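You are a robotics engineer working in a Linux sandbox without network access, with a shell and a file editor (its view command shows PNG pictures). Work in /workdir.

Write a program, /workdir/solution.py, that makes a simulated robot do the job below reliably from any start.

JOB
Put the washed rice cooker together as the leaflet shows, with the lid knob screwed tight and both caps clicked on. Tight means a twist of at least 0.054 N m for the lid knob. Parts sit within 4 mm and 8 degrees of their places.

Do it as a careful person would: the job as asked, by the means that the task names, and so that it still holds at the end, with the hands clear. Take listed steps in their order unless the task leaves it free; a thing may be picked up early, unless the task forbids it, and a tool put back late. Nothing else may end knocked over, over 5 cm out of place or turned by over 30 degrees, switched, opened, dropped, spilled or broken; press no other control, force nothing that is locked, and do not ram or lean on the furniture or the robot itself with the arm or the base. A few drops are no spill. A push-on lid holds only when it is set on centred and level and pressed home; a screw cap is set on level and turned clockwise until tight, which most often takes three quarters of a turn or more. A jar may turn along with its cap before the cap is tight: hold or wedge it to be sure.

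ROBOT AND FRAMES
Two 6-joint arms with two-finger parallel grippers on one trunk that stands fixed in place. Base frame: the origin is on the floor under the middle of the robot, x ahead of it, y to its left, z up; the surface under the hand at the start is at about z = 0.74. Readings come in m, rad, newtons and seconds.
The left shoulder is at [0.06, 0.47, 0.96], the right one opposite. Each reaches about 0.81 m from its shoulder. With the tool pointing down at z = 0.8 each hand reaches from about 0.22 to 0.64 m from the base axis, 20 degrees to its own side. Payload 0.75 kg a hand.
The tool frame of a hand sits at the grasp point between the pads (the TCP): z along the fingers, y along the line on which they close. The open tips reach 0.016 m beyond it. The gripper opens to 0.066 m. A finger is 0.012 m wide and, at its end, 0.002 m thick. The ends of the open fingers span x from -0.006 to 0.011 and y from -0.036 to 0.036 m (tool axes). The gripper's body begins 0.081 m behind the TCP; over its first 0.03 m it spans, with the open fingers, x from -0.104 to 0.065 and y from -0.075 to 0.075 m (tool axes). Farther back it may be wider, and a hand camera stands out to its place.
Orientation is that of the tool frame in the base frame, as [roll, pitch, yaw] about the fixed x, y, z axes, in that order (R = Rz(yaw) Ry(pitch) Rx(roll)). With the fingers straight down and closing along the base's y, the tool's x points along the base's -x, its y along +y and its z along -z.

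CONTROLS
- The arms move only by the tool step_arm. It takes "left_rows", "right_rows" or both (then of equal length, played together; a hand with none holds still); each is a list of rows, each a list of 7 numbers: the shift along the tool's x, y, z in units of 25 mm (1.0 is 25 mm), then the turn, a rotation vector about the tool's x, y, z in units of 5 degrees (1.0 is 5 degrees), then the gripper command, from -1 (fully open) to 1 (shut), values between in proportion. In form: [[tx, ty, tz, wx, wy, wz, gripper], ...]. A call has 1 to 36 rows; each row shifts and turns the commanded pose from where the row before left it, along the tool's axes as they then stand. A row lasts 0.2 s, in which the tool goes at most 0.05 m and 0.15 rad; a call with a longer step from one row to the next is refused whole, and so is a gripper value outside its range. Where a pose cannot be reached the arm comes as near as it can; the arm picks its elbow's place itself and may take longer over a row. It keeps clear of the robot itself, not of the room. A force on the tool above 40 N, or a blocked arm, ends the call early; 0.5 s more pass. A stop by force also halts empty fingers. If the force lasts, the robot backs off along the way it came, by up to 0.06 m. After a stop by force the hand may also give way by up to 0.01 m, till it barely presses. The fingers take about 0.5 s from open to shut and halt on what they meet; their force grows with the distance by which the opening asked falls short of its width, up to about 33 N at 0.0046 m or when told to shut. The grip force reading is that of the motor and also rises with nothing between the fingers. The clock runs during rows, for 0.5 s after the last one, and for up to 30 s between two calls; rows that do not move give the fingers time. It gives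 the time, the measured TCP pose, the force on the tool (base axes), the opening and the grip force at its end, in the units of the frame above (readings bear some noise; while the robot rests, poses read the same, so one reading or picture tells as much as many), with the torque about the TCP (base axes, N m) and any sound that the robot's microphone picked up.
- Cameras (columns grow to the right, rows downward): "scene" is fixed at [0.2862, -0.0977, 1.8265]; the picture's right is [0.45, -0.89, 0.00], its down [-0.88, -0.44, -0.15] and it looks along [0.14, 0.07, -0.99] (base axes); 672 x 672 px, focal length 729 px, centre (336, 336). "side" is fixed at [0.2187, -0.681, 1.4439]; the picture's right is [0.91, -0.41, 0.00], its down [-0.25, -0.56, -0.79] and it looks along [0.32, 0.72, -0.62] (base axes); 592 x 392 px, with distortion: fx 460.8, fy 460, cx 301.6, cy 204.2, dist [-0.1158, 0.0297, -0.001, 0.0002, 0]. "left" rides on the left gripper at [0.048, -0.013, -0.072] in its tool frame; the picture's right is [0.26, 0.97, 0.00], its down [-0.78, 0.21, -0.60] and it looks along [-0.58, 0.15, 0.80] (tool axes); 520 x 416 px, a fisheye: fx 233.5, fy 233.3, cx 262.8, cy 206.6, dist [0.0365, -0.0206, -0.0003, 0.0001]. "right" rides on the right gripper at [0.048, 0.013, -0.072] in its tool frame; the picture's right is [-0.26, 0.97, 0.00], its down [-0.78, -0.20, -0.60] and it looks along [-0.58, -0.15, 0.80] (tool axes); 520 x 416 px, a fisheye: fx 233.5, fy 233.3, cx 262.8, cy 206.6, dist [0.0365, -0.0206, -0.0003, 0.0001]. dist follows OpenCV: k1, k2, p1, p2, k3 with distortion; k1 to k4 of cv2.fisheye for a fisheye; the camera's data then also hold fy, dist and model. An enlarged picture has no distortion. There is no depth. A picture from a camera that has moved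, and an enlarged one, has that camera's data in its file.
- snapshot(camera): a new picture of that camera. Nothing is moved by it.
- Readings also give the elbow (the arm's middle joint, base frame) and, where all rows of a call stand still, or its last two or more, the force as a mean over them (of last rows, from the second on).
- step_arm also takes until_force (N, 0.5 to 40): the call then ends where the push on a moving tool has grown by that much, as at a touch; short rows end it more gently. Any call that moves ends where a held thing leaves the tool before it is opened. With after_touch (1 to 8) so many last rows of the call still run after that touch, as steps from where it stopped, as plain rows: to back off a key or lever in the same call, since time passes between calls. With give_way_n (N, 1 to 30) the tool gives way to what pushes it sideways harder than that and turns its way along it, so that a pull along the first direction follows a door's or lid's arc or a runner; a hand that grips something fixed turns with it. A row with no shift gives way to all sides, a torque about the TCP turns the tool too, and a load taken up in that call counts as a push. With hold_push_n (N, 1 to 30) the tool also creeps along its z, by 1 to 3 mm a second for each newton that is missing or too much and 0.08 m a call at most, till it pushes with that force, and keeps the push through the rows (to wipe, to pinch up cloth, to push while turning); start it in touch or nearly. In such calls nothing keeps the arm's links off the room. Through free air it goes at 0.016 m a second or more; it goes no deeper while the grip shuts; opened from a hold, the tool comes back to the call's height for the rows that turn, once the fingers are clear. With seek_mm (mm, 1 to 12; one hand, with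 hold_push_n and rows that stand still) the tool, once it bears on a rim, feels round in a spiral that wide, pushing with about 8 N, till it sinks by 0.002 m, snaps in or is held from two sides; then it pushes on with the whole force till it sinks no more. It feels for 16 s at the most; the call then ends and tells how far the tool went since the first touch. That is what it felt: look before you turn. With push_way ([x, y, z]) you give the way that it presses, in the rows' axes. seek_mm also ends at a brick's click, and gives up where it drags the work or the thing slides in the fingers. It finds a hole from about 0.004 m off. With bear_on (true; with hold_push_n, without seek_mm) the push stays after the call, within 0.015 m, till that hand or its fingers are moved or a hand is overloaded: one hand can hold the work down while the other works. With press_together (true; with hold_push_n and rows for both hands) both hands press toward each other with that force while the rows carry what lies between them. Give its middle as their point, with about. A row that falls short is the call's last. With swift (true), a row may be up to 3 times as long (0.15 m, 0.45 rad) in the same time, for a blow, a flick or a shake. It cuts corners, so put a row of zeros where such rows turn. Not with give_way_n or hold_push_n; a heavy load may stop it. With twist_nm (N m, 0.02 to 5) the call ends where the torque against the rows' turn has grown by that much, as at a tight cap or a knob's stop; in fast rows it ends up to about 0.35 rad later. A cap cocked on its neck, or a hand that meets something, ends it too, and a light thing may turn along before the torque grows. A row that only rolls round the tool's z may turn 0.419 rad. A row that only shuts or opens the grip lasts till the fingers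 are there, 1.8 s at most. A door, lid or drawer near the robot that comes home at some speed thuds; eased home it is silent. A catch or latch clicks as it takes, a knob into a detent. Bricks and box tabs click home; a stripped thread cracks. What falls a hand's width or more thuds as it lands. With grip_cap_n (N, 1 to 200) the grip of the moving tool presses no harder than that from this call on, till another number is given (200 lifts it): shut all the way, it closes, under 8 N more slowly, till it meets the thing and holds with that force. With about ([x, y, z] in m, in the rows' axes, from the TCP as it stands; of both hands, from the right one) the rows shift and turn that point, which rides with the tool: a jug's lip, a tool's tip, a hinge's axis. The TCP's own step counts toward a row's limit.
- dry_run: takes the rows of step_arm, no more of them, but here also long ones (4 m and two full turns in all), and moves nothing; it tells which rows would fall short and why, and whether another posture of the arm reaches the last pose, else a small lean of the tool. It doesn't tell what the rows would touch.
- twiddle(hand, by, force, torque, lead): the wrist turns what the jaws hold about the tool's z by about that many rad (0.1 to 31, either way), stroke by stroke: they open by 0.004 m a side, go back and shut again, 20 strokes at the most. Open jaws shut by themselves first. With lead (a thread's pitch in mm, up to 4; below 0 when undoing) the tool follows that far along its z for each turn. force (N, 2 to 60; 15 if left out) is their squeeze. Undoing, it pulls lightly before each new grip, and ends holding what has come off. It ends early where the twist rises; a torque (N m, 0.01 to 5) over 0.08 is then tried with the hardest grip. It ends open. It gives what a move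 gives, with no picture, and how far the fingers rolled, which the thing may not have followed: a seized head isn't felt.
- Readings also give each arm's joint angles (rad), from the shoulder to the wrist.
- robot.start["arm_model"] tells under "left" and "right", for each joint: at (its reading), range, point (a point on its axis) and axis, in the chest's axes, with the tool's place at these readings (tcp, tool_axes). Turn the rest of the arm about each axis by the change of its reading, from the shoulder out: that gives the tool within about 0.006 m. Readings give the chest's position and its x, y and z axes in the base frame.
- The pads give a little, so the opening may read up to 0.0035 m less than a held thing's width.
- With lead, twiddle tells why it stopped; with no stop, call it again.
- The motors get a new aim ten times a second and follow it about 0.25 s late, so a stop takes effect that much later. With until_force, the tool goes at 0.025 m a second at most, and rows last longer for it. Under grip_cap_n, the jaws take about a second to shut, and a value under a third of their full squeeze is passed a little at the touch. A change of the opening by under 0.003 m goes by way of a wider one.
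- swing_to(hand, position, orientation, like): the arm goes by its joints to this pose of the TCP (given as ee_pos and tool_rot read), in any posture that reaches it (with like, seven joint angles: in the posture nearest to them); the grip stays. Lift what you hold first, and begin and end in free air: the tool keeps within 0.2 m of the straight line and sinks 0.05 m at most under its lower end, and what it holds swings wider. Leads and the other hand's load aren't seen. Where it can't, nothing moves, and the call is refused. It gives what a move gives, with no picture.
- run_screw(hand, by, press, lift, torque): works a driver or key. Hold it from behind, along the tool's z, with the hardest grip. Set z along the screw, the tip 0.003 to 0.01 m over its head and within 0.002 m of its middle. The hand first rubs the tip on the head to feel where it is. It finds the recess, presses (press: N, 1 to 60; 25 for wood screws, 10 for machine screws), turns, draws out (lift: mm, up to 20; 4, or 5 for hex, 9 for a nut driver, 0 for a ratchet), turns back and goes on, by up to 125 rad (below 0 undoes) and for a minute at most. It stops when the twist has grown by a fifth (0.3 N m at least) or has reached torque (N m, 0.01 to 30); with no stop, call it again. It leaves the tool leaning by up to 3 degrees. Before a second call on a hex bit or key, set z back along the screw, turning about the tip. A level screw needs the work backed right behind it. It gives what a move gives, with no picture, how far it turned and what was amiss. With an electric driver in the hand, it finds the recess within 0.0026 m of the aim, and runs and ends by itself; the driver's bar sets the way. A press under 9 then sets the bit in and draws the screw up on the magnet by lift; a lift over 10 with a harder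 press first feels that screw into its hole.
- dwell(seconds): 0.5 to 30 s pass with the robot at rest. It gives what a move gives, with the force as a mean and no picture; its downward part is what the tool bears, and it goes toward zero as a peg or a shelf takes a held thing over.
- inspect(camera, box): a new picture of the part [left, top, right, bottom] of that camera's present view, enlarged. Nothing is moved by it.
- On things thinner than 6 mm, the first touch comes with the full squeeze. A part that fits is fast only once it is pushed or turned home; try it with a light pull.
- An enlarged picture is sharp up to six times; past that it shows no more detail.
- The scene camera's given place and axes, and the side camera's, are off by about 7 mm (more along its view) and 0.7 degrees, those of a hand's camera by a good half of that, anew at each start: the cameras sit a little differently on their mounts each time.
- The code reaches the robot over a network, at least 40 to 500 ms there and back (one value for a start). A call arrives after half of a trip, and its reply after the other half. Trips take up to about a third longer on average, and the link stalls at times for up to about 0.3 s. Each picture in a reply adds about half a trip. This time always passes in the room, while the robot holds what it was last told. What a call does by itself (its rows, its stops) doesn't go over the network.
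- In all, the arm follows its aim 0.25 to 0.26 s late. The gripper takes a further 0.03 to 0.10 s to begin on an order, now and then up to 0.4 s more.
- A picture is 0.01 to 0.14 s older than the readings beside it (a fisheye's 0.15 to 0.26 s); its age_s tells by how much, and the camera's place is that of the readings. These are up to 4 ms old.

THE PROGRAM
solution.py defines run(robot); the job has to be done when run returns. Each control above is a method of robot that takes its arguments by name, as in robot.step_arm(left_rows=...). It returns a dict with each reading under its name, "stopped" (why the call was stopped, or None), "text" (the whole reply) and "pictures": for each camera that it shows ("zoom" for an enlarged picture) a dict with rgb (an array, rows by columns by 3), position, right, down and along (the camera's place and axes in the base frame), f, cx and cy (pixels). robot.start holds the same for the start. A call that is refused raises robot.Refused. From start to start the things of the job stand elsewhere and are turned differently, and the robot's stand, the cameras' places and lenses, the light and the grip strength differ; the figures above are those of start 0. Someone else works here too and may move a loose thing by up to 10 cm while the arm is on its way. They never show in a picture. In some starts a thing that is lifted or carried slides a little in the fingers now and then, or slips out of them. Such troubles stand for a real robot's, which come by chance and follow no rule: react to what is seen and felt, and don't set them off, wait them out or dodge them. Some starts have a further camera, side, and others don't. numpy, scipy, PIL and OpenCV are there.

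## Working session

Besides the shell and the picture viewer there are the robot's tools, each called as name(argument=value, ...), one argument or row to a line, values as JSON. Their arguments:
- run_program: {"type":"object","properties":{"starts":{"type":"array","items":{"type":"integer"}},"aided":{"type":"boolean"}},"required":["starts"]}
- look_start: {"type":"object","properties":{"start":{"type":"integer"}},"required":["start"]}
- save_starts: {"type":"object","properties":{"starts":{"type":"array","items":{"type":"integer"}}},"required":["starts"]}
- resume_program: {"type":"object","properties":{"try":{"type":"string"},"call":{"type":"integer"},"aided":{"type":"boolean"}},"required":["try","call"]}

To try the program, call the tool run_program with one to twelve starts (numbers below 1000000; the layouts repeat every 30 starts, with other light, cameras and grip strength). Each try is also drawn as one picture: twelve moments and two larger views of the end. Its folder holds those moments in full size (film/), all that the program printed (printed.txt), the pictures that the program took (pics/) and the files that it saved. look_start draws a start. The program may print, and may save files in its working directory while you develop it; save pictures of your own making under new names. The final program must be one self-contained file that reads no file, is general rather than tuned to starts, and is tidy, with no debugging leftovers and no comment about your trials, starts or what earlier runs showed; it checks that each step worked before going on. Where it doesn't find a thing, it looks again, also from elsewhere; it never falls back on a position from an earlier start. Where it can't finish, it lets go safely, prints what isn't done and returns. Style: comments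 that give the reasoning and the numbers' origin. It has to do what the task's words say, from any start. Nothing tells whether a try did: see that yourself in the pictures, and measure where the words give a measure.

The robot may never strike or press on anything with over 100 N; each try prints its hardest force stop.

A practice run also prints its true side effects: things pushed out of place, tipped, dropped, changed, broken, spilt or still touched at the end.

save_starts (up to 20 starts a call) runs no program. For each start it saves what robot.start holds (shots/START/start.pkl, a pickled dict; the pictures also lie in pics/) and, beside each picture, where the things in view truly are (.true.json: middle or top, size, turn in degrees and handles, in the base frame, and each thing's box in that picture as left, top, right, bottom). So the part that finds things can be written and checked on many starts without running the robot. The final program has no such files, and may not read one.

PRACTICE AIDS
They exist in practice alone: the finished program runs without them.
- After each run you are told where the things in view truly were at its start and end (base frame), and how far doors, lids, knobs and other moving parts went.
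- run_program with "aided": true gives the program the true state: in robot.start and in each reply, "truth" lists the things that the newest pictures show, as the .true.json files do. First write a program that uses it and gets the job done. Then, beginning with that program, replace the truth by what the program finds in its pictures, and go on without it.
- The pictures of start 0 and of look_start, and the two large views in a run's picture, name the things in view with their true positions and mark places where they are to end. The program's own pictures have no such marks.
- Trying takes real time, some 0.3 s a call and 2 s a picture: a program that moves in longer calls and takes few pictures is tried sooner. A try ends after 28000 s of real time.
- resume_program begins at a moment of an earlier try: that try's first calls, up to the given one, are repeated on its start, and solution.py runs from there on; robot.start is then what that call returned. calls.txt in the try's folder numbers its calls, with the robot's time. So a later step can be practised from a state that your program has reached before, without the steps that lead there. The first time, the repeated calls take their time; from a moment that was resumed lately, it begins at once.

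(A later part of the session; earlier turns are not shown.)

```bash
cd /workdir; cat > t1.py <<'EOF'
import pickle,json,glob,numpy as np,cv2
names=['rice cooker','walnut board','inner pot','steam basket','cooker lid','drip cup','paddle holder','rice paddle','lid knob','vent cap','switch cap']
D={}
for s in range(40):
    T={}
    for f in glob.glob(f'shots/{s}/pics/*.true.json'):
        for t in json.load(open(f))['things']: T[t['name']]=t
    D[s]=T
for n in names:
    print(n)
    for s in range(31):
        t=D[s].get(n)
        if t: print('  ',s,t['centre'],t['size'],t['yaw'],t['tilt'],t['foot_top_z'])
        else: print('  ',s,None)
EOF
python3 t1.py; python3 -c "
import pickle
for s in range(40):
    d=pickle.load(open(f'/workdir/shots/{s}/start.pkl','rb'))
    print(s,list(d['pictures']),d['pictures']['scene']['position'],d['pictures']['scene']['f'],d['pictures']['scene']['rgb'].shape,d['chest position'])
"
```

```text
rice cooker
   0 [0.501, 0.065, 0.802] [0.212, 0.19, 0.105] -90.0 0 [0.75, 0.855]
   1 [0.551, 0.065, 0.802] [0.212, 0.19, 0.105] -90.0 0 [0.75, 0.855]
   2 [0.551, 0.065, 0.802] [0.212, 0.19, 0.105] -90.0 0 [0.75, 0.855]
   3 [0.501, 0.115, 0.802] [0.212, 0.19, 0.105] -90.0 0 [0.75, 0.855]
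   4 [0.501, 0.015, 0.802] [0.212, 0.19, 0.105] -90.0 0 [0.75, 0.855]
   5 [0.501, 0.015, 0.802] [0.212, 0.19, 0.105] -90.0 0 [0.75, 0.855]
   6 [0.501, 0.115, 0.802] [0.212, 0.19, 0.105] -90.0 0 [0.75, 0.855]
   7 [0.551, 0.065, 0.802] [0.212, 0.19, 0.105] -90.0 0 [0.75, 0.855]
   8 [0.601, 0.015, 0.802] [0.212, 0.19, 0.105] -90.0 0 [0.75, 0.855]
   9 [0.551, 0.065, 0.802] [0.212, 0.19, 0.105] -90.0 0 [0.75, 0.855]
   10 [0.501, 0.015, 0.802] [0.212, 0.19, 0.105] -90.0 0 [0.75, 0.855]
   11 [0.551, 0.065, 0.802] [0.212, 0.19, 0.105] -90.0 0 [0.75, 0.855]
   12 [0.501, 0.015, 0.802] [0.212, 0.19, 0.105] -90.0 0 [0.75, 0.855]
   13 [0.551, 0.065, 0.802] [0.212, 0.19, 0.105] -90.0 0 [0.75, 0.855]
   14 [0.551, 0.065, 0.802] [0.212, 0.19, 0.105] -90.0 0 [0.75, 0.855]
   15 [0.551, 0.065, 0.802] [0.212, 0.19, 0.105] -90.0 0 [0.75, 0.855]
   16 [0.551, 0.065, 0.802] [0.212, 0.19, 0.105] -90.0 0 [0.75, 0.855]
   17 [0.501, 0.015, 0.802] [0.212, 0.19, 0.105] -90.0 0 [0.75, 0.855]
   18 [0.501, 0.115, 0.802] [0.212, 0.19, 0.105] -90.0 0 [0.75, 0.855]
   19 [0.601, 0.065, 0.802] [0.212, 0.19, 0.105] -90.0 0 [0.75, 0.855]
   20 [0.551, 0.065, 0.802] [0.212, 0.19, 0.105] -90.0 0 [0.75, 0.855]
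   21 [0.601, 0.115, 0.802] [0.212, 0.19, 0.105] -90.0 0 [0.75, 0.855]
   22 [0.501, 0.015, 0.802] [0.212, 0.19, 0.105] -90.0 0 [0.75, 0.855]
   23 [0.501, 0.065, 0.802] [0.212, 0.19, 0.105] -90.0 0 [0.75, 0.855]
   24 [0.551, 0.065, 0.802] [0.212, 0.19, 0.105] -90.0 0 [0.75, 0.855]
   25 [0.551, 0.065, 0.802] [0.212, 0.19, 0.105] -90.0 0 [0.75, 0.855]
   26 [0.551, 0.065, 0.802] [0.212, 0.19, 0.105] -90.0 0 [0.75, 0.855]
   27 [0.551, 0.065, 0.802] [0.212, 0.19, 0.105] -90.0 0 [0.75, 0.855]
   28 [0.551, 0.065, 0.802] [0.212, 0.19, 0.105] -90.0 0 [0.75, 0.855]
   29 [0.501, 0.015, 0.802] [0.212, 0.19, 0.105] -90.0 0 [0.75, 0.855]
   30 [0.501, 0.065, 0.802] [0.212, 0.19, 0.105] -90.0 0 [0.75, 0.855]
walnut board
   0 [0.451, 0.054, 0.761] [0.62, 0.33, 0.042] -90.0 0 [0.74, 0.782]
   1 [0.501, 0.054, 0.761] [0.62, 0.33, 0.042] -90.0 0 [0.74, 0.782]
   2 [0.501, 0.054, 0.761] [0.62, 0.33, 0.042] -90.0 0 [0.74, 0.782]
   3 [0.451, 0.104, 0.761] [0.62, 0.33, 0.042] -90.0 0 [0.74, 0.782]
   4 [0.451, 0.004, 0.761] [0.62, 0.33, 0.042] -90.0 0 [0.74, 0.782]
   5 [0.451, 0.004, 0.761] [0.62, 0.33, 0.042] -90.0 0 [0.74, 0.782]
   6 [0.451, 0.104, 0.761] [0.62, 0.33, 0.042] -90.0 0 [0.74, 0.782]
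   7 [0.501, 0.054, 0.761] [0.62, 0.33, 0.042] -90.0 0 [0.74, 0.782]
   8 [0.551, 0.004, 0.761] [0.62, 0.33, 0.042] -90.0 0 [0.74, 0.782]
   9 [0.501, 0.054, 0.761] [0.62, 0.33, 0.042] -90.0 0 [0.74, 0.782]
   10 [0.451, 0.004, 0.761] [0.62, 0.33, 0.042] -90.0 0 [0.74, 0.782]
   11 [0.501, 0.054, 0.761] [0.62, 0.33, 0.042] -90.0 0 [0.74, 0.782]
   12 [0.451, 0.004, 0.761] [0.62, 0.33, 0.042] -90.0 0 [0.74, 0.782]
   13 [0.501, 0.054, 0.761] [0.62, 0.33, 0.042] -90.0 0 [0.74, 0.782]
   14 [0.501, 0.054, 0.761] [0.62, 0.33, 0.042] -90.0 0 [0.74, 0.782]
   15 [0.501, 0.054, 0.761] [0.62, 0.33, 0.042] -90.0 0 [0.74, 0.782]
   16 [0.501, 0.054, 0.761] [0.62, 0.33, 0.042] -90.0 0 [0.74, 0.782]
   17 [0.451, 0.004, 0.761] [0.62, 0.33, 0.042] -90.0 0 [0.74, 0.782]
   18 [0.451, 0.104, 0.761] [0.62, 0.33, 0.042] -90.0 0 [0.74, 0.782]
   19 [0.551, 0.054, 0.761] [0.62, 0.33, 0.042] -90.0 0 [0.74, 0.782]
   20 [0.501, 0.054, 0.761] [0.62, 0.33, 0.042] -90.0 0 [0.74, 0.782]
   21 [0.551, 0.104, 0.761] [0.62, 0.33, 0.042] -90.0 0 [0.74, 0.782]
   22 [0.451, 0.004, 0.761] [0.62, 0.33, 0.042] -90.0 0 [0.74, 0.782]
   23 [0.451, 0.054, 0.761] [0.62, 0.33, 0.042] -90.0 0 [0.74, 0.782]
   24 [0.501, 0.054, 0.761] [0.62, 0.33, 0.042] -90.0 0 [0.74, 0.782]
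   25 [0.501, 0.054, 0.761] [0.62, 0.33, 0.042] -90.0 0 [0.74, 0.782]
   26 [0.501, 0.054, 0.761] [0.62, 0.33, 0.042] -90.0 0 [0.74, 0.782]
   27 [0.501, 0.054, 0.761] [0.62, 0.33, 0.042] -90.0 0 [0.74, 0.782]
   28 [0.501, 0.054, 0.761] [0.62, 0.33, 0.042] -90.0 0 [0.74, 0.782]
   29 [0.451, 0.004, 0.761] [0.62, 0.33, 0.042] -90.0 0 [0.74, 0.782]
   30 [0.451, 0.054, 0.761] [0.62, 0.33, 0.042] -90.0 0 [0.74, 0.782]
inner pot
   0 [0.536, 0.279, 0.789] [0.132, 0.132, 0.078] -90.0 0 [0.75, 0.828]
   1 [0.586, 0.279, 0.789] [0.132, 0.132, 0.078] -90.0 0 [0.75, 0.828]
   2 [0.586, 0.279, 0.789] [0.132, 0.132, 0.078] -90.0 0 [0.75, 0.828]
   3 [0.536, 0.329, 0.789] [0.132, 0.132, 0.078] -90.0 0 [0.75, 0.828]
   4 [0.536, 0.229, 0.789] [0.132, 0.132, 0.078] -90.0 0 [0.75, 0.828]
   5 [0.536, 0.229, 0.789] [0.132, 0.132, 0.078] -90.0 0 [0.75, 0.828]
   6 [0.536, 0.329, 0.789] [0.132, 0.132, 0.078] -90.0 0 [0.75, 0.828]
   7 [0.586, 0.279, 0.789] [0.132, 0.132, 0.078] -90.0 0 [0.75, 0.828]
   8 [0.636, 0.229, 0.789] [0.132, 0.132, 0.078] -90.0 0 [0.75, 0.828]
   9 [0.597, 0.29, 0.789] [0.132, 0.132, 0.078] -179.0 0 [0.75, 0.828]
   10 [0.536, 0.229, 0.789] [0.132, 0.132, 0.078] -90.0 0 [0.75, 0.828]
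   11 [0.586, 0.279, 0.789] [0.132, 0.132, 0.078] -90.0 0 [0.75, 0.828]
   12 [0.536, 0.229, 0.789] [0.132, 0.132, 0.078] -90.0 0 [0.75, 0.828]
   13 [0.571, 0.265, 0.789] [0.132, 0.132, 0.078] -2.0 0 [0.75, 0.828]
   14 [0.586, 0.279, 0.789] [0.132, 0.132, 0.078] -90.0 0 [0.75, 0.828]
   15 [0.586, 0.279, 0.789] [0.132, 0.132, 0.078] -90.0 0 [0.75, 0.828]
   16 [0.586, 0.279, 0.789] [0.132, 0.132, 0.078] -90.0 0 [0.75, 0.828]
   17 [0.531, 0.204, 0.789] [0.132, 0.132, 0.078] 85.0 0 [0.75, 0.828]
   18 [0.536, 0.329, 0.789] [0.132, 0.132, 0.078] -90.0 0 [0.75, 0.828]
   19 [0.636, 0.279, 0.789] [0.132, 0.132, 0.078] -90.0 0 [0.75, 0.828]
   20 [0.586, 0.279, 0.789] [0.132, 0.132, 0.078] -90.0 0 [0.75, 0.828]
   21 [0.636, 0.329, 0.789] [0.132, 0.132, 0.078] -90.0 0 [0.75, 0.828]
   22 [0.536, 0.229, 0.789] [0.132, 0.132, 0.078] -90.0 0 [0.75, 0.828]
   23 [0.536, 0.279, 0.789] [0.132, 0.132, 0.078] -90.0 0 [0.75, 0.828]
   24 [0.576, 0.292, 0.789] [0.132, 0.132, 0.078] -179.0 0 [0.75, 0.828]
   25 [0.586, 0.279, 0.789] [0.132, 0.132, 0.078] -90.0 0 [0.75, 0.828]
   26 [0.586, 0.279, 0.789] [0.132, 0.132, 0.078] -90.0 0 [0.75, 0.828]
   27 [0.586, 0.279, 0.789] [0.132, 0.132, 0.078] -90.0 0 [0.75, 0.828]
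   28 [0.586, 0.279, 0.789] [0.132, 0.132, 0.078] -90.0 0 [0.75, 0.828]
   29 [0.536, 0.229, 0.789] [0.132, 0.132, 0.078] -90.0 0 [0.75, 0.828]
   30 [0.536, 0.279, 0.789] [0.132, 0.132, 0.078] -90.0 0 [0.75, 0.828]
steam basket
   0 [0.369, 0.279, 0.768] [0.132, 0.132, 0.036] -90.0 0 [0.75, 0.786]
   1 [0.367, 0.26, 0.768] [0.132, 0.132, 0.036] 88.0 0 [0.75, 0.786]
   2 [0.419, 0.279, 0.768] [0.132, 0.132, 0.036] -90.0 0 [0.75, 0.786]
   3 [0.369, 0.329, 0.768] [0.132, 0.132, 0.036] -90.0 0 [0.75, 0.786]
   4 [0.369, 0.229, 0.768] [0.132, 0.132, 0.036] -90.0 0 [0.75, 0.786]
   5 [0.349, 0.238, 0.768] [0.132, 0.132, 0.036] 83.0 0 [0.75, 0.786]
   6 [0.324, 0.322, 0.768] [0.132, 0.132, 0.036] -76.0 0 [0.75, 0.786]
   7 [0.419, 0.279, 0.768] [0.132, 0.132, 0.036] -90.0 0 [0.75, 0.786]
   8 [0.469, 0.229, 0.768] [0.132, 0.132, 0.036] -90.0 0 [0.75, 0.786]
   9 [0.419, 0.279, 0.768] [0.132, 0.132, 0.036] -90.0 0 [0.75, 0.786]
   10 [0.369, 0.229, 0.768] [0.132, 0.132, 0.036] -90.0 0 [0.75, 0.786]
   11 [0.419, 0.279, 0.768] [0.132, 0.132, 0.036] -90.0 0 [0.75, 0.786]
   12 [0.369, 0.229, 0.768] [0.132, 0.132, 0.036] -90.0 0 [0.75, 0.786]
   13 [0.419, 0.279, 0.768] [0.132, 0.132, 0.036] -90.0 0 [0.75, 0.786]
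   14 [0.367, 0.299, 0.768] [0.132, 0.132, 0.036] -80.0 0 [0.75, 0.786]
   15 [0.419, 0.279, 0.768] [0.132, 0.132, 0.036] -90.0 0 [0.75, 0.786]
   16 [0.384, 0.286, 0.768] [0.132, 0.132, 0.036] 114.0 0 [0.75, 0.786]
   17 [0.369, 0.229, 0.768] [0.132, 0.132, 0.036] -90.0 0 [0.75, 0.786]
   18 [0.369, 0.342, 0.768] [0.132, 0.132, 0.036] 176.0 0 [0.75, 0.786]
   19 [0.469, 0.279, 0.768] [0.132, 0.132, 0.036] -90.0 0 [0.75, 0.786]
   20 [0.419, 0.279, 0.768] [0.132, 0.132, 0.036] -90.0 0 [0.75, 0.786]
   21 [0.469, 0.329, 0.768] [0.132, 0.132, 0.036] -90.0 0 [0.75, 0.786]
   22 [0.339, 0.212, 0.768] [0.132, 0.132, 0.036] 170.0 0 [0.75, 0.786]
   23 [0.369, 0.279, 0.768] [0.132, 0.132, 0.036] -90.0 0 [0.75, 0.786]
   24 [0.419, 0.279, 0.768] [0.132, 0.132, 0.036] -90.0 0 [0.75, 0.786]
   25 [0.373, 0.284, 0.768] [0.132, 0.132, 0.036] 62.0 0 [0.75, 0.786]
   26 [0.419, 0.279, 0.768] [0.132, 0.132, 0.036] -90.0 0 [0.75, 0.786]
   27 [0.371, 0.271, 0.768] [0.132, 0.132, 0.036] -13.0 0 [0.75, 0.786]
   28 [0.419, 0.279, 0.768] [0.132, 0.132, 0.036] -90.0 0 [0.75, 0.786]
   29 [0.385, 0.227, 0.768] [0.132, 0.132, 0.036] 0.0 0 [0.75, 0.786]
   30 [0.369, 0.279, 0.768] [0.132, 0.132, 0.036] -90.0 0 [0.75, 0.786]
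cooker lid
   0 [0.623, -0.178, 0.768] [0.134, 0.134, 0.038] 93.0 11 [0.736, 0.8]
   1 [0.619, -0.143, 0.769] [0.134, 0.134, 0.038] -80.0 0 [0.75, 0.788]
   2 [0.542, -0.163, 0.769] [0.134, 0.134, 0.038] -35.0 0 [0.75, 0.788]
   3 [0.626, -0.132, 0.768] [0.134, 0.134, 0.038] -76.0 10 [0.735, 0.8]
   4 [0.583, -0.185, 0.769] [0.134, 0.134, 0.038] -91.0 0 [0.75, 0.788]
   5 [0.611, -0.213, 0.769] [0.134, 0.134, 0.038] 69.0 0 [0.75, 0.788]
   6 [0.506, -0.135, 0.769] [0.134, 0.134, 0.038] 16.0 0 [0.75, 0.788]
   7 [0.619, -0.172, 0.769] [0.134, 0.134, 0.038] 134.0 0 [0.75, 0.788]
   8 [0.671, -0.208, 0.769] [0.134, 0.134, 0.038] -159.0 0 [0.75, 0.788]
   9 [0.662, -0.161, 0.769] [0.134, 0.134, 0.038] 89.0 0 [0.75, 0.788]
   10 [0.549, -0.23, 0.769] [0.134, 0.134, 0.038] -123.0 0 [0.75, 0.788]
   11 [0.539, -0.171, 0.769] [0.134, 0.134, 0.038] 26.0 0 [0.75, 0.788]
   12 [0.513, -0.223, 0.769] [0.134, 0.134, 0.038] -171.0 0 [0.75, 0.788]
   13 [0.669, -0.147, 0.769] [0.134, 0.134, 0.038] -77.0 12 [0.734, 0.804]
   14 [0.653, -0.146, 0.769] [0.134, 0.134, 0.038] 81.0 0 [0.75, 0.788]
   15 [0.64, -0.151, 0.769] [0.134, 0.134, 0.038] -84.0 0 [0.75, 0.788]
   16 [0.586, -0.176, 0.769] [0.134, 0.134, 0.038] -90.0 0 [0.75, 0.788]
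   17 [0.605, -0.19, 0.769] [0.134, 0.134, 0.038] -175.0 0 [0.75, 0.788]
   18 [0.585, -0.077, 0.769] [0.134, 0.134, 0.038] 92.0 0 [0.75, 0.788]
   19 [0.636, -0.176, 0.769] [0.134, 0.134, 0.038] -90.0 0 [0.75, 0.788]
   20 [0.55, -0.168, 0.769] [0.134, 0.134, 0.038] -157.0 0 [0.75, 0.788]
   21 [0.626, -0.075, 0.769] [0.134, 0.134, 0.038] -4.0 0 [0.75, 0.788]
   22 [0.578, -0.22, 0.769] [0.134, 0.134, 0.038] -69.0 0 [0.75, 0.788]
   23 [0.604, -0.162, 0.769] [0.134, 0.134, 0.038] 65.0 0 [0.75, 0.788]
   24 [0.677, -0.153, 0.767] [0.134, 0.134, 0.038] 9.0 10 [0.736, 0.799]
   25 [0.574, -0.141, 0.769] [0.134, 0.134, 0.038] -171.0 0 [0.75, 0.788]
   26 [0.61, -0.15, 0.769] [0.134, 0.134, 0.038] 80.0 0 [0.75, 0.788]
   27 [0.604, -0.148, 0.769] [0.134, 0.134, 0.038] -81.0 0 [0.75, 0.788]
   28 [0.553, -0.19, 0.769] [0.134, 0.134, 0.038] 176.0 0 [0.75, 0.788]
   29 [0.572, -0.216, 0.769] [0.134, 0.134, 0.038] 129.0 0 [0.75, 0.788]
   30 [0.623, -0.178, 0.768] [0.134, 0.134, 0.038] 93.0 11 [0.736, 0.8]
drip cup
   0 [0.352, 0.161, 0.769] [0.024, 0.04, 0.038] 36.0 0 [0.75, 0.788]
   1 [0.35, 0.136, 0.769] [0.024, 0.04, 0.038] 101.0 0 [0.75, 0.788]
   2 [0.413, -0.013, 0.769] [0.024, 0.04, 0.038] -124.0 0 [0.75, 0.788]
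   3 [0.316, 0.218, 0.769] [0.024, 0.04, 0.038] 30.0 0 [0.75, 0.788]
   4 [0.313, -0.045, 0.769] [0.024, 0.04, 0.038] 96.0 0 [0.75, 0.788]
   5 [0.34, -0.144, 0.769] [0.024, 0.04, 0.038] -106.0 0 [0.75, 0.788]
   6 [0.352, 0.147, 0.769] [0.024, 0.04, 0.038] 101.0 0 [0.75, 0.788]
   7 [0.337, 0.144, 0.769] [0.024, 0.04, 0.038] -97.0 0 [0.75, 0.788]
   8 [0.416, -0.067, 0.769] [0.024, 0.04, 0.038] -52.0 0 [0.75, 0.788]
   9 [0.338, 0.049, 0.769] [0.024, 0.04, 0.038] -48.0 0 [0.75, 0.788]
   10 [0.343, 0.122, 0.769] [0.024, 0.04, 0.038] -66.0 0 [0.75, 0.788]
   11 [0.419, -0.032, 0.769] [0.024, 0.04, 0.038] -7.0 0 [0.75, 0.788]
   12 [0.288, 0.076, 0.769] [0.024, 0.04, 0.038] -74.0 0 [0.75, 0.788]
   13 [0.314, 0.215, 0.759] [0.024, 0.04, 0.038] 10.0 0 [0.74, 0.778]
   14 [0.408, 0.076, 0.769] [0.024, 0.04, 0.038] -89.0 0 [0.75, 0.788]
   15 [0.386, -0.06, 0.769] [0.024, 0.04, 0.038] 88.0 0 [0.75, 0.788]
   16 [0.556, -0.071, 0.769] [0.024, 0.04, 0.038] -90.0 0 [0.75, 0.788]
   17 [0.358, 0.127, 0.769] [0.024, 0.04, 0.038] 74.0 0 [0.75, 0.788]
   18 [0.364, 0.035, 0.769] [0.024, 0.04, 0.038] -165.0 0 [0.75, 0.788]
   19 [0.453, 0.166, 0.769] [0.024, 0.04, 0.038] -168.0 0 [0.75, 0.788]
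   20 [0.348, 0.114, 0.769] [0.024, 0.04, 0.038] -76.0 0 [0.75, 0.788]
   21 [0.441, 0.163, 0.769] [0.024, 0.04, 0.038] 42.0 0 [0.75, 0.788]
   22 [0.41, -0.158, 0.769] [0.024, 0.04, 0.038] 55.0 0 [0.75, 0.788]
   23 [0.376, 0.161, 0.769] [0.024, 0.04, 0.038] -2.0 0 [0.75, 0.788]
   24 [0.4, 0.084, 0.769] [0.024, 0.04, 0.038] 147.0 0 [0.75, 0.788]
   25 [0.324, -0.091, 0.765] [0.024, 0.04, 0.038] -88.0 23 [0.74, 0.791]
   26 [0.4, -0.001, 0.769] [0.024, 0.04, 0.038] 124.0 0 [0.75, 0.788]
   27 [0.443, -0.082, 0.769] [0.024, 0.04, 0.038] -161.0 0 [0.75, 0.788]
   28 [0.317, -0.088, 0.764] [0.024, 0.04, 0.038] -74.0 16 [0.74, 0.789]
   29 [0.36, 0.122, 0.769] [0.024, 0.04, 0.038] 153.0 0 [0.75, 0.788]
   30 [0.352, 0.161, 0.769] [0.024, 0.04, 0.038] 36.0 0 [0.75, 0.788]
paddle holder
   0 [0.337, -0.057, 0.771] [0.028, 0.056, 0.042] 12.0 0 [0.75, 0.792]
   1 [0.499, -0.248, 0.771] [0.028, 0.056, 0.042] 86.0 0 [0.75, 0.792]
   2 [0.392, -0.063, 0.771] [0.028, 0.056, 0.042] -93.0 0 [0.75, 0.792]
   3 [0.316, -0.081, 0.771] [0.028, 0.056, 0.042] 144.0 0 [0.75, 0.792]
   4 [0.292, 0.008, 0.771] [0.028, 0.056, 0.042] -106.0 0 [0.75, 0.792]
   5 [0.418, -0.138, 0.771] [0.028, 0.056, 0.042] 81.0 0 [0.75, 0.792]
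   6 [0.298, -0.108, 0.771] [0.028, 0.056, 0.042] 116.0 0 [0.75, 0.792]
   7 [0.484, -0.102, 0.771] [0.028, 0.056, 0.042] -167.0 0 [0.75, 0.792]
   8 [0.493, -0.196, 0.771] [0.028, 0.056, 0.042] -172.0 0 [0.75, 0.792]
   9 [0.521, -0.291, 0.754] [0.028, 0.056, 0.042] 63.0 90 [0.74, 0.768]
   10 [0.394, -0.198, 0.771] [0.028, 0.056, 0.042] 65.0 0 [0.75, 0.792]
   11 [0.369, -0.281, 0.764] [0.028, 0.056, 0.042] 93.0 51 [0.74, 0.788]
   12 [0.318, -0.178, 0.771] [0.028, 0.056, 0.042] -102.0 0 [0.75, 0.792]
   13 [0.352, -0.069, 0.771] [0.028, 0.056, 0.042] 82.0 0 [0.75, 0.792]
   14 [0.384, -0.104, 0.771] [0.028, 0.056, 0.042] 50.0 0 [0.75, 0.792]
   15 [0.318, -0.188, 0.761] [0.028, 0.056, 0.042] -7.0 0 [0.74, 0.782]
   16 [0.395, -0.021, 0.771] [0.028, 0.056, 0.042] 114.0 0 [0.75, 0.792]
   17 [0.327, -0.149, 0.771] [0.028, 0.056, 0.042] -95.0 0 [0.75, 0.792]
   18 [0.438, -0.185, 0.771] [0.028, 0.056, 0.042] 18.0 0 [0.75, 0.792]
   19 [0.531, -0.148, 0.771] [0.028, 0.056, 0.042] 159.0 0 [0.75, 0.792]
   20 [0.349, -0.158, 0.771] [0.028, 0.056, 0.042] 26.0 0 [0.75, 0.792]
   21 [0.397, -0.145, 0.771] [0.028, 0.056, 0.042] 179.0 0 [0.75, 0.792]
   22 [0.285, -0.301, 0.771] [0.028, 0.056, 0.042] -20.0 0 [0.75, 0.792]
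   23 [0.351, 0.029, 0.771] [0.028, 0.056, 0.042] 164.0 0 [0.75, 0.792]
   24 [0.313, -0.208, 0.761] [0.028, 0.056, 0.042] -175.0 0 [0.74, 0.782]
   25 [0.416, -0.074, 0.771] [0.028, 0.056, 0.042] 79.0 0 [0.75, 0.792]
   26 [0.335, -0.152, 0.771] [0.028, 0.056, 0.042] -34.0 0 [0.75, 0.792]
   27 [0.364, -0.118, 0.771] [0.028, 0.056, 0.042] 111.0 0 [0.75, 0.792]
   28 [0.406, -0.155, 0.771] [0.028, 0.056, 0.042] -64.0 0 [0.75, 0.792]
   29 [0.434, -0.324, 0.765] [0.028, 0.056, 0.042] 100.0 22 [0.739, 0.792]
   30 [0.337, -0.057, 0.771] [0.028, 0.056, 0.042] 12.0 0 [0.75, 0.792]
rice paddle
   0 [0.356, -0.222, 0.824] [0.009, 0.046, 0.145] -90.0 1 [0.752, 0.897]
   1 [0.406, -0.222, 0.824] [0.009, 0.046, 0.145] -90.0 1 [0.752, 0.897]
   2 [0.406, -0.222, 0.824] [0.009, 0.046, 0.145] -90.0 1 [0.752, 0.897]
   3 [0.356, -0.172, 0.824] [0.009, 0.046, 0.145] -90.0 1 [0.752, 0.897]
   4 [0.356, -0.272, 0.824] [0.009, 0.046, 0.145] -90.0 1 [0.752, 0.897]
   5 [0.356, -0.272, 0.824] [0.009, 0.046, 0.145] -90.0 1 [0.752, 0.897]
   6 [0.356, -0.172, 0.824] [0.009, 0.046, 0.145] -90.0 1 [0.752, 0.897]
   7 [0.406, -0.222, 0.824] [0.009, 0.046, 0.145] -90.0 1 [0.752, 0.897]
   8 [0.456, -0.272, 0.824] [0.009, 0.046, 0.145] -90.0 1 [0.752, 0.897]
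   9 [0.406, -0.222, 0.824] [0.009, 0.046, 0.145] -90.0 1 [0.752, 0.897]
   10 [0.356, -0.272, 0.824] [0.009, 0.046, 0.145] -90.0 1 [0.752, 0.897]
   11 [0.406, -0.222, 0.824] [0.009, 0.046, 0.145] -90.0 1 [0.752, 0.897]
   12 [0.356, -0.272, 0.824] [0.009, 0.046, 0.145] -90.0 1 [0.752, 0.897]
   13 [0.406, -0.222, 0.824] [0.009, 0.046, 0.145] -90.0 1 [0.752, 0.897]
   14 [0.406, -0.222, 0.824] [0.009, 0.046, 0.145] -90.0 1 [0.752, 0.897]
   15 [0.406, -0.222, 0.824] [0.009, 0.046, 0.145] -90.0 1 [0.752, 0.897]
   16 [0.406, -0.222, 0.824] [0.009, 0.046, 0.145] -90.0 1 [0.752, 0.897]
   17 [0.356, -0.272, 0.824] [0.009, 0.046, 0.145] -90.0 1 [0.752, 0.897]
   18 [0.356, -0.172, 0.824] [0.009, 0.046, 0.145] -90.0 1 [0.752, 0.897]
   19 [0.456, -0.222, 0.824] [0.009, 0.046, 0.145] -90.0 1 [0.752, 0.897]
   20 [0.406, -0.222, 0.824] [0.009, 0.046, 0.145] -90.0 1 [0.752, 0.897]
   21 [0.456, -0.172, 0.824] [0.009, 0.046, 0.145] -90.0 1 [0.752, 0.897]
   22 [0.356, -0.272, 0.824] [0.009, 0.046, 0.145] -90.0 1 [0.752, 0.897]
   23 [0.356, -0.222, 0.824] [0.009, 0.046, 0.145] -90.0 1 [0.752, 0.897]
   24 [0.406, -0.222, 0.824] [0.009, 0.046, 0.145] -90.0 1 [0.752, 0.897]
   25 [0.406, -0.222, 0.824] [0.009, 0.046, 0.145] -90.0 1 [0.752, 0.897]
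   26 [0.406, -0.222, 0.824] [0.009, 0.046, 0.145] -90.0 1 [0.752, 0.897]
   27 [0.406, -0.222, 0.824] [0.009, 0.046, 0.145] -90.0 1 [0.752, 0.897]
   28 [0.406, -0.222, 0.824] [0.009, 0.046, 0.145] -90.0 1 [0.752, 0.897]
   29 [0.356, -0.272, 0.824] [0.009, 0.046, 0.145] -90.0 1 [0.752, 0.897]
   30 [0.356, -0.222, 0.824] [0.009, 0.046, 0.145] -90.0 1 [0.752, 0.897]
lid knob
   0 [0.262, 0.022, 0.755] [0.032, 0.032, 0.022] 96.0 90 [0.733, 0.778]
   1 [0.324, -0.206, 0.756] [0.032, 0.032, 0.022] -74.0 24 [0.738, 0.775]
   2 [0.324, -0.158, 0.757] [0.032, 0.032, 0.022] 102.0 26 [0.738, 0.775]
   3 [0.289, 0.129, 0.761] [0.032, 0.032, 0.022] 174.0 0 [0.75, 0.772]
   4 [0.352, -0.201, 0.761] [0.032, 0.032, 0.022] 173.0 0 [0.75, 0.772]
   5 [0.272, -0.151, 0.756] [0.032, 0.032, 0.022] 53.0 23 [0.737, 0.775]
   6 [0.36, 0.007, 0.761] [0.032, 0.032, 0.022] 96.0 0 [0.75, 0.772]
   7 [0.327, -0.082, 0.757] [0.032, 0.032, 0.022] 173.0 30 [0.739, 0.776]
   8 [0.367, 0.076, 0.751] [0.032, 0.032, 0.022] 141.0 0 [0.74, 0.762]
   9 [0.381, 0.13, 0.761] [0.032, 0.032, 0.022] 33.0 0 [0.75, 0.772]
   10 [0.3, -0.194, 0.761] [0.032, 0.032, 0.022] 27.0 0 [0.75, 0.772]
   11 [0.361, -0.181, 0.761] [0.032, 0.032, 0.022] 59.0 0 [0.75, 0.772]
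   12 [0.273, 0.02, 0.756] [0.032, 0.032, 0.022] -42.0 23 [0.737, 0.775]
   13 [0.314, -0.14, 0.751] [0.032, 0.032, 0.022] -6.0 0 [0.74, 0.762]
   14 [0.328, 0.046, 0.758] [0.032, 0.032, 0.022] 31.0 32 [0.737, 0.778]
   15 [0.313, 0.106, 0.751] [0.032, 0.032, 0.022] 162.0 0 [0.74, 0.762]
   16 [0.366, -0.083, 0.761] [0.032, 0.032, 0.022] 96.0 0 [0.75, 0.772]
   17 [0.424, -0.145, 0.761] [0.032, 0.032, 0.022] -96.0 0 [0.75, 0.772]
   18 [0.277, -0.097, 0.757] [0.032, 0.032, 0.022] 134.0 30 [0.737, 0.778]
   19 [0.363, -0.112, 0.751] [0.032, 0.032, 0.022] -158.0 0 [0.74, 0.762]
   20 [0.338, -0.239, 0.761] [0.032, 0.032, 0.022] -44.0 0 [0.75, 0.772]
   21 [0.418, 0.23, 0.761] [0.032, 0.032, 0.022] -174.0 0 [0.75, 0.772]
   22 [0.308, -0.155, 0.761] [0.032, 0.032, 0.022] 38.0 0 [0.75, 0.772]
   23 [0.294, -0.169, 0.761] [0.032, 0.032, 0.022] -173.0 0 [0.75, 0.772]
   24 [0.317, -0.132, 0.751] [0.032, 0.032, 0.022] 28.0 0 [0.74, 0.762]
   25 [0.326, -0.189, 0.757] [0.032, 0.032, 0.022] -169.0 29 [0.739, 0.776]
   26 [0.322, 0.095, 0.756] [0.032, 0.032, 0.022] -73.0 22 [0.738, 0.774]
   27 [0.313, 0.0, 0.751] [0.032, 0.032, 0.022] 66.0 0 [0.74, 0.762]
   28 [0.421, 0.068, 0.761] [0.032, 0.032, 0.022] -153.0 0 [0.75, 0.772]
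   29 [0.396, -0.233, 0.761] [0.032, 0.032, 0.022] -157.0 0 [0.75, 0.772]
   30 [0.262, 0.022, 0.755] [0.032, 0.032, 0.022] 96.0 90 [0.733, 0.778]
vent cap
   0 [0.406, -0.237, 0.757] [0.019, 0.019, 0.014] -154.0 0 [0.75, 0.764]
   1 [0.506, -0.089, 0.757] [0.019, 0.019, 0.014] -121.0 0 [0.75, 0.764]
   2 [0.414, -0.189, 0.757] [0.019, 0.019, 0.014] -32.0 0 [0.75, 0.764]
   3 [0.314, 0.028, 0.757] [0.019, 0.019, 0.014] 35.0 0 [0.75, 0.764]
   4 [0.354, -0.003, 0.757] [0.019, 0.019, 0.014] -92.0 0 [0.75, 0.764]
   5 [0.268, -0.261, 0.747] [0.019, 0.019, 0.014] -167.0 0 [0.74, 0.754]
   6 [0.343, 0.213, 0.757] [0.019, 0.019, 0.014] 143.0 0 [0.75, 0.764]
   7 [0.324, -0.239, 0.747] [0.019, 0.019, 0.014] 110.0 0 [0.74, 0.754]
   8 [0.458, 0.031, 0.757] [0.019, 0.019, 0.014] 0.0 0 [0.75, 0.764]
   9 [0.31, 0.172, 0.747] [0.019, 0.019, 0.014] 177.0 0 [0.74, 0.754]
   10 [0.297, -0.009, 0.757] [0.019, 0.019, 0.014] -50.0 0 [0.75, 0.764]
   11 [0.306, -0.108, 0.747] [0.019, 0.019, 0.014] 150.0 0 [0.74, 0.754]
   12 [0.308, -0.103, 0.757] [0.019, 0.019, 0.014] 102.0 0 [0.75, 0.764]
   13 [0.319, 0.019, 0.747] [0.019, 0.019, 0.014] 54.0 0 [0.74, 0.754]
   14 [0.492, -0.172, 0.757] [0.019, 0.019, 0.014] -65.0 0 [0.75, 0.764]
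   15 [0.439, -0.153, 0.757] [0.019, 0.019, 0.014] 2.0 0 [0.75, 0.764]
   16 [0.323, -0.173, 0.747] [0.019, 0.019, 0.014] 57.0 0 [0.74, 0.754]
   17 [0.266, -0.066, 0.747] [0.019, 0.019, 0.014] 104.0 0 [0.74, 0.754]
   18 [0.273, 0.215, 0.747] [0.019, 0.019, 0.014] 91.0 0 [0.74, 0.754]
   19 [0.462, 0.099, 0.757] [0.019, 0.019, 0.014] -2.0 0 [0.75, 0.764]
   20 [0.397, 0.1, 0.757] [0.019, 0.019, 0.014] 78.0 0 [0.75, 0.764]
   21 [0.517, -0.025, 0.757] [0.019, 0.019, 0.014] 84.0 0 [0.75, 0.764]
   22 [0.276, -0.225, 0.747] [0.019, 0.019, 0.014] 121.0 0 [0.74, 0.754]
   23 [0.338, 0.094, 0.757] [0.019, 0.019, 0.014] 16.0 0 [0.75, 0.764]
   24 [0.313, 0.172, 0.747] [0.019, 0.019, 0.014] 139.0 0 [0.74, 0.754]
   25 [0.46, -0.241, 0.757] [0.019, 0.019, 0.014] 32.0 0 [0.75, 0.764]
   26 [0.326, -0.027, 0.751] [0.019, 0.019, 0.014] 156.0 38 [0.738, 0.764]
   27 [0.321, -0.047, 0.747] [0.019, 0.019, 0.014] 114.0 0 [0.74, 0.754]
   28 [0.485, -0.077, 0.757] [0.019, 0.019, 0.014] 88.0 0 [0.75, 0.764]
   29 [0.448, -0.244, 0.757] [0.019, 0.019, 0.014] 47.0 0 [0.75, 0.764]
   30 [0.406, -0.237, 0.757] [0.019, 0.019, 0.014] -154.0 0 [0.75, 0.764]
switch cap
   0 [0.265, 0.226, 0.748] [0.026, 0.015, 0.015] -109.0 90 [0.74, 0.755]
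   1 [0.33, 0.081, 0.754] [0.026, 0.015, 0.015] 55.0 37 [0.74, 0.769]
   2 [0.356, 0.08, 0.757] [0.026, 0.015, 0.015] 114.0 0 [0.75, 0.764]
   3 [0.509, -0.08, 0.757] [0.026, 0.015, 0.015] -120.0 0 [0.75, 0.764]
   4 [0.458, -0.149, 0.757] [0.026, 0.015, 0.015] 161.0 0 [0.75, 0.764]
   5 [0.379, 0.008, 0.757] [0.026, 0.015, 0.015] -88.0 0 [0.75, 0.764]
   6 [0.375, -0.113, 0.757] [0.026, 0.015, 0.015] 72.0 0 [0.75, 0.764]
   7 [0.359, 0.049, 0.757] [0.026, 0.015, 0.015] -51.0 0 [0.75, 0.764]
   8 [0.545, -0.136, 0.757] [0.026, 0.015, 0.015] -95.0 0 [0.75, 0.764]
   9 [0.462, -0.203, 0.757] [0.026, 0.015, 0.015] 79.0 0 [0.75, 0.764]
   10 [0.289, 0.066, 0.757] [0.026, 0.015, 0.015] 165.0 0 [0.75, 0.764]
   11 [0.319, 0.058, 0.747] [0.026, 0.015, 0.015] 126.0 0 [0.74, 0.754]
   12 [0.342, 0.134, 0.757] [0.026, 0.015, 0.015] -166.0 0 [0.75, 0.764]
   13 [0.399, -0.188, 0.757] [0.026, 0.015, 0.015] -30.0 0 [0.75, 0.764]
   14 [0.322, -0.097, 0.747] [0.026, 0.015, 0.015] -61.0 0 [0.74, 0.754]
   15 [0.403, 0.156, 0.757] [0.026, 0.015, 0.015] -155.0 0 [0.75, 0.764]
   16 [0.328, 0.103, 0.754] [0.026, 0.015, 0.015] 133.0 31 [0.74, 0.768]
   17 [0.296, 0.013, 0.757] [0.026, 0.015, 0.015] -4.0 0 [0.75, 0.764]
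   18 [0.268, 0.169, 0.748] [0.026, 0.015, 0.015] -114.0 90 [0.74, 0.755]
   19 [0.441, -0.075, 0.757] [0.026, 0.015, 0.015] 64.0 0 [0.75, 0.764]
   20 [0.361, -0.003, 0.757] [0.026, 0.015, 0.015] 104.0 0 [0.75, 0.764]
   21 [0.39, -0.048, 0.757] [0.026, 0.015, 0.015] -114.0 0 [0.75, 0.764]
   22 [0.291, -0.081, 0.757] [0.026, 0.015, 0.015] -60.0 0 [0.75, 0.764]
   23 [0.442, -0.192, 0.757] [0.026, 0.015, 0.015] 60.0 0 [0.75, 0.764]
   24 [0.432, 0.012, 0.757] [0.026, 0.015, 0.015] -97.0 0 [0.75, 0.764]
   25 [0.34, 0.048, 0.757] [0.026, 0.015, 0.015] -89.0 0 [0.75, 0.764]
   26 [0.395, -0.182, 0.757] [0.026, 0.015, 0.015] 74.0 0 [0.75, 0.764]
   27 [0.497, -0.107, 0.757] [0.026, 0.015, 0.015] -39.0 0 [0.75, 0.764]
   28 [0.351, -0.239, 0.757] [0.026, 0.015, 0.015] 163.0 0 [0.75, 0.764]
   29 [0.35, 0.044, 0.757] [0.026, 0.015, 0.015] 30.0 0 [0.75, 0.764]
   30 [0.265, 0.226, 0.748] [0.026, 0.015, 0.015] -109.0 90 [0.74, 0.755]
0 ['scene', 'right', 'left', 'side'] [ 0.2862 -0.0977  1.8265] 729.4 (672, 672, 3) [0.0, -0.0, 0.9601]
1 ['scene', 'right', 'left', 'side'] [0.5862 0.0432 1.822 ] 636.0 (672, 672, 3) [-0.0, -0.0, 0.96]
2 ['scene', 'right', 'left', 'side'] [0.6793 0.2387 1.7785] 711.2 (672, 672, 3) [-0.0001, -0.0, 0.9599]
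3 ['scene', 'right', 'left', 'side'] [0.2236 0.0579 1.8517] 671.6 (672, 672, 3) [0.0001, 0.0, 0.96]
4 ['scene', 'right', 'left', 'side'] [0.0201 0.2056 2.0821] 923.2 (672, 672, 3) [0.0, 0.0001, 0.9599]
5 ['scene', 'right', 'left', 'side'] [0.0383 0.1439 1.7901] 767.7 (672, 672, 3) [-0.0001, -0.0, 0.9599]
6 ['scene', 'right', 'left', 'side'] [0.0333 0.1331 2.1255] 923.2 (672, 672, 3) [-0.0001, 0.0, 0.96]
7 ['scene', 'right', 'left', 'side'] [0.1624 0.088  2.1586] 923.2 (672, 672, 3) [-0.0, -0.0001, 0.9601]
8 ['scene', 'right', 'left', 'side'] [ 0.3774 -0.1557  1.8146] 627.7 (672, 672, 3) [0.0001, -0.0, 0.9599]
9 ['scene', 'right', 'left', 'side'] [0.6478 0.1081 1.7739] 696.2 (672, 672, 3) [-0.0, -0.0, 0.9601]
10 ['scene', 'right', 'left', 'side'] [0.0977 0.0827 2.1371] 923.2 (672, 672, 3) [0.0001, 0.0, 0.9601]
11 ['scene', 'right', 'left', 'side'] [0.0251 0.0195 2.1036] 923.2 (672, 672, 3) [0.0002, -0.0, 0.9599]
12 ['scene', 'right', 'left', 'side'] [ 0.1677 -0.2337  1.7847] 716.2 (672, 672, 3) [0.0, -0.0001, 0.96]
13 ['scene', 'right', 'left', 'side'] [0.3112 0.0129 1.8407] 635.1 (672, 672, 3) [0.0001, -0.0, 0.9599]
14 ['scene', 'right', 'left', 'side'] [0.0839 0.104  1.7775] 721.6 (672, 672, 3) [0.0, -0.0, 0.96]
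15 ['scene', 'right', 'left', 'side'] [0.644  0.2851 1.7759] 647.2 (672, 672, 3) [-0.0, 0.0001, 0.96]
16 ['scene', 'right', 'left', 'side'] [0.1926 0.0992 1.7663] 728.4 (672, 672, 3) [-0.0001, -0.0001, 0.9599]
17 ['scene', 'right', 'left', 'side'] [0.1319 0.0385 2.1427] 923.2 (672, 672, 3) [-0.0, -0.0001, 0.96]
18 ['scene', 'right', 'left', 'side'] [ 0.0172 -0.1075  2.1001] 922.5 (672, 672, 3) [-0.0, -0.0001, 0.9601]
19 ['scene', 'right', 'left', 'side'] [0.2232 0.1877 1.8008] 688.6 (672, 672, 3) [-0.0004, 0.0, 0.9601]
20 ['scene', 'right', 'left', 'side'] [0.1443 0.1633 1.7769] 598.4 (672, 672, 3) [-0.0003, 0.0, 0.9599]
21 ['scene', 'right', 'left', 'side'] [ 0.3579 -0.0282  1.8018] 604.1 (672, 672, 3) [0.0001, 0.0, 0.9602]
22 ['scene', 'right', 'left', 'side'] [0.1551 0.0483 2.1667] 861.0 (672, 672, 3) [0.0001, 0.0001, 0.9599]
23 ['scene', 'right', 'left', 'side'] [0.1006 0.0586 1.805 ] 741.5 (672, 672, 3) [0.0, -0.0, 0.9599]
24 ['scene', 'right', 'left', 'side'] [0.2847 0.1841 1.8404] 617.7 (672, 672, 3) [-0.0001, 0.0, 0.9599]
25 ['scene', 'right', 'left', 'side'] [0.3286 0.2438 1.8021] 583.0 (672, 672, 3) [-0.0003, 0.0, 0.9598]
26 ['scene', 'right', 'left', 'side'] [ 0.5955 -0.2072  1.7801] 643.5 (672, 672, 3) [-0.0, 0.0002, 0.9599]
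27 ['scene', 'right', 'left', 'side'] [ 0.2175 -0.0944  1.7924] 667.3 (672, 672, 3) [-0.0001, 0.0, 0.9601]
28 ['scene', 'right', 'left', 'side'] [0.3011 0.2353 1.7658] 664.8 (672, 672, 3) [0.0001, -0.0001, 0.9601]
29 ['scene', 'right', 'left', 'side'] [0.3042 0.0186 1.7843] 635.9 (672, 672, 3) [-0.0001, 0.0, 0.9601]
30 ['scene', 'right', 'left', 'side'] [0.6269 0.0528 1.8097] 699.0 (672, 672, 3) [-0.0002, -0.0, 0.9599]
31 ['scene', 'right', 'left', 'side'] [ 0.1989 -0.0183  2.1659] 908.2 (672, 672, 3) [0.0, -0.0, 0.96]
32 ['scene', 'right', 'left', 'side'] [0.2659 0.2813 1.7915] 639.7 (672, 672, 3) [-0.0001, -0.0001, 0.9601]
33 ['scene', 'right', 'left', 'side'] [-0.0962  0.1021  2.1226] 923.2 (672, 672, 3) [0.0001, 0.0001, 0.96]
34 ['scene', 'right', 'left', 'side'] [-0.0398  0.2403  2.0544] 923.2 (672, 672, 3) [-0.0001, 0.0001, 0.96]
35 ['scene', 'right', 'left', 'side'] [0.2381 0.2766 1.8125] 669.6 (672, 672, 3) [0.0, 0.0001, 0.9602]
36 ['scene', 'right', 'left', 'side'] [0.1351 0.0755 1.7912] 676.4 (672, 672, 3) [-0.0001, -0.0001, 0.9599]
37 ['scene', 'right', 'left', 'side'] [ 0.1469 -0.0972  1.7823] 684.1 (672, 672, 3) [0.0001, -0.0, 0.96]
38 ['scene', 'right', 'left', 'side'] [0.1478 0.2487 2.1149] 923.2 (672, 672, 3) [-0.0, -0.0002, 0.9601]
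39 ['scene', 'right', 'left', 'side'] [ 0.3698 -0.2635  1.7442] 624.3 (672, 672, 3) [-0.0001, 0.0, 0.9599]
```

```bash
cd /workdir; mkdir -p v; cat > t2.py <<'EOF'
import pickle,json,glob,numpy as np,cv2
def ortho(p,z=0.755,res=0.001,x0=0.78,y0=0.47,W=860,H=600):
    v,u=np.mgrid[0:H,0:W]
    P=np.stack([x0-v*res,y0-u*res,np.full(u.shape,z)],-1)-np.array(p['position'])
    d=P@np.array(p['along'])
    mx=p['f']*(P@np.array(p['right']))/d+p['cx']; my=p['f']*(P@np.array(p['down']))/d+p['cy']
    return cv2.remap(np.ascontiguousarray(p['rgb']),mx.astype('f'),my.astype('f'),cv2.INTER_CUBIC)
for k in range(5):
    ims=[]
    for s in range(k*6,k*6+6):
        d=pickle.load(open(f'shots/{s}/start.pkl','rb'))
        im=ortho(d['pictures']['scene'])[:,:,::-1].copy()
        cv2.putText(im,str(s),(10,40),0,1.2,(0,255,255),2)
        ims.append(cv2.resize(im,None,fx=0.85,fy=0.85,interpolation=cv2.INTER_AREA))
    cv2.imwrite(f'v/m{k}.png',np.vstack([np.hstack(ims[i:i+2]) for i in (0,2,4)]))
EOF
python3 t2.py
```

```text
(no output)
```

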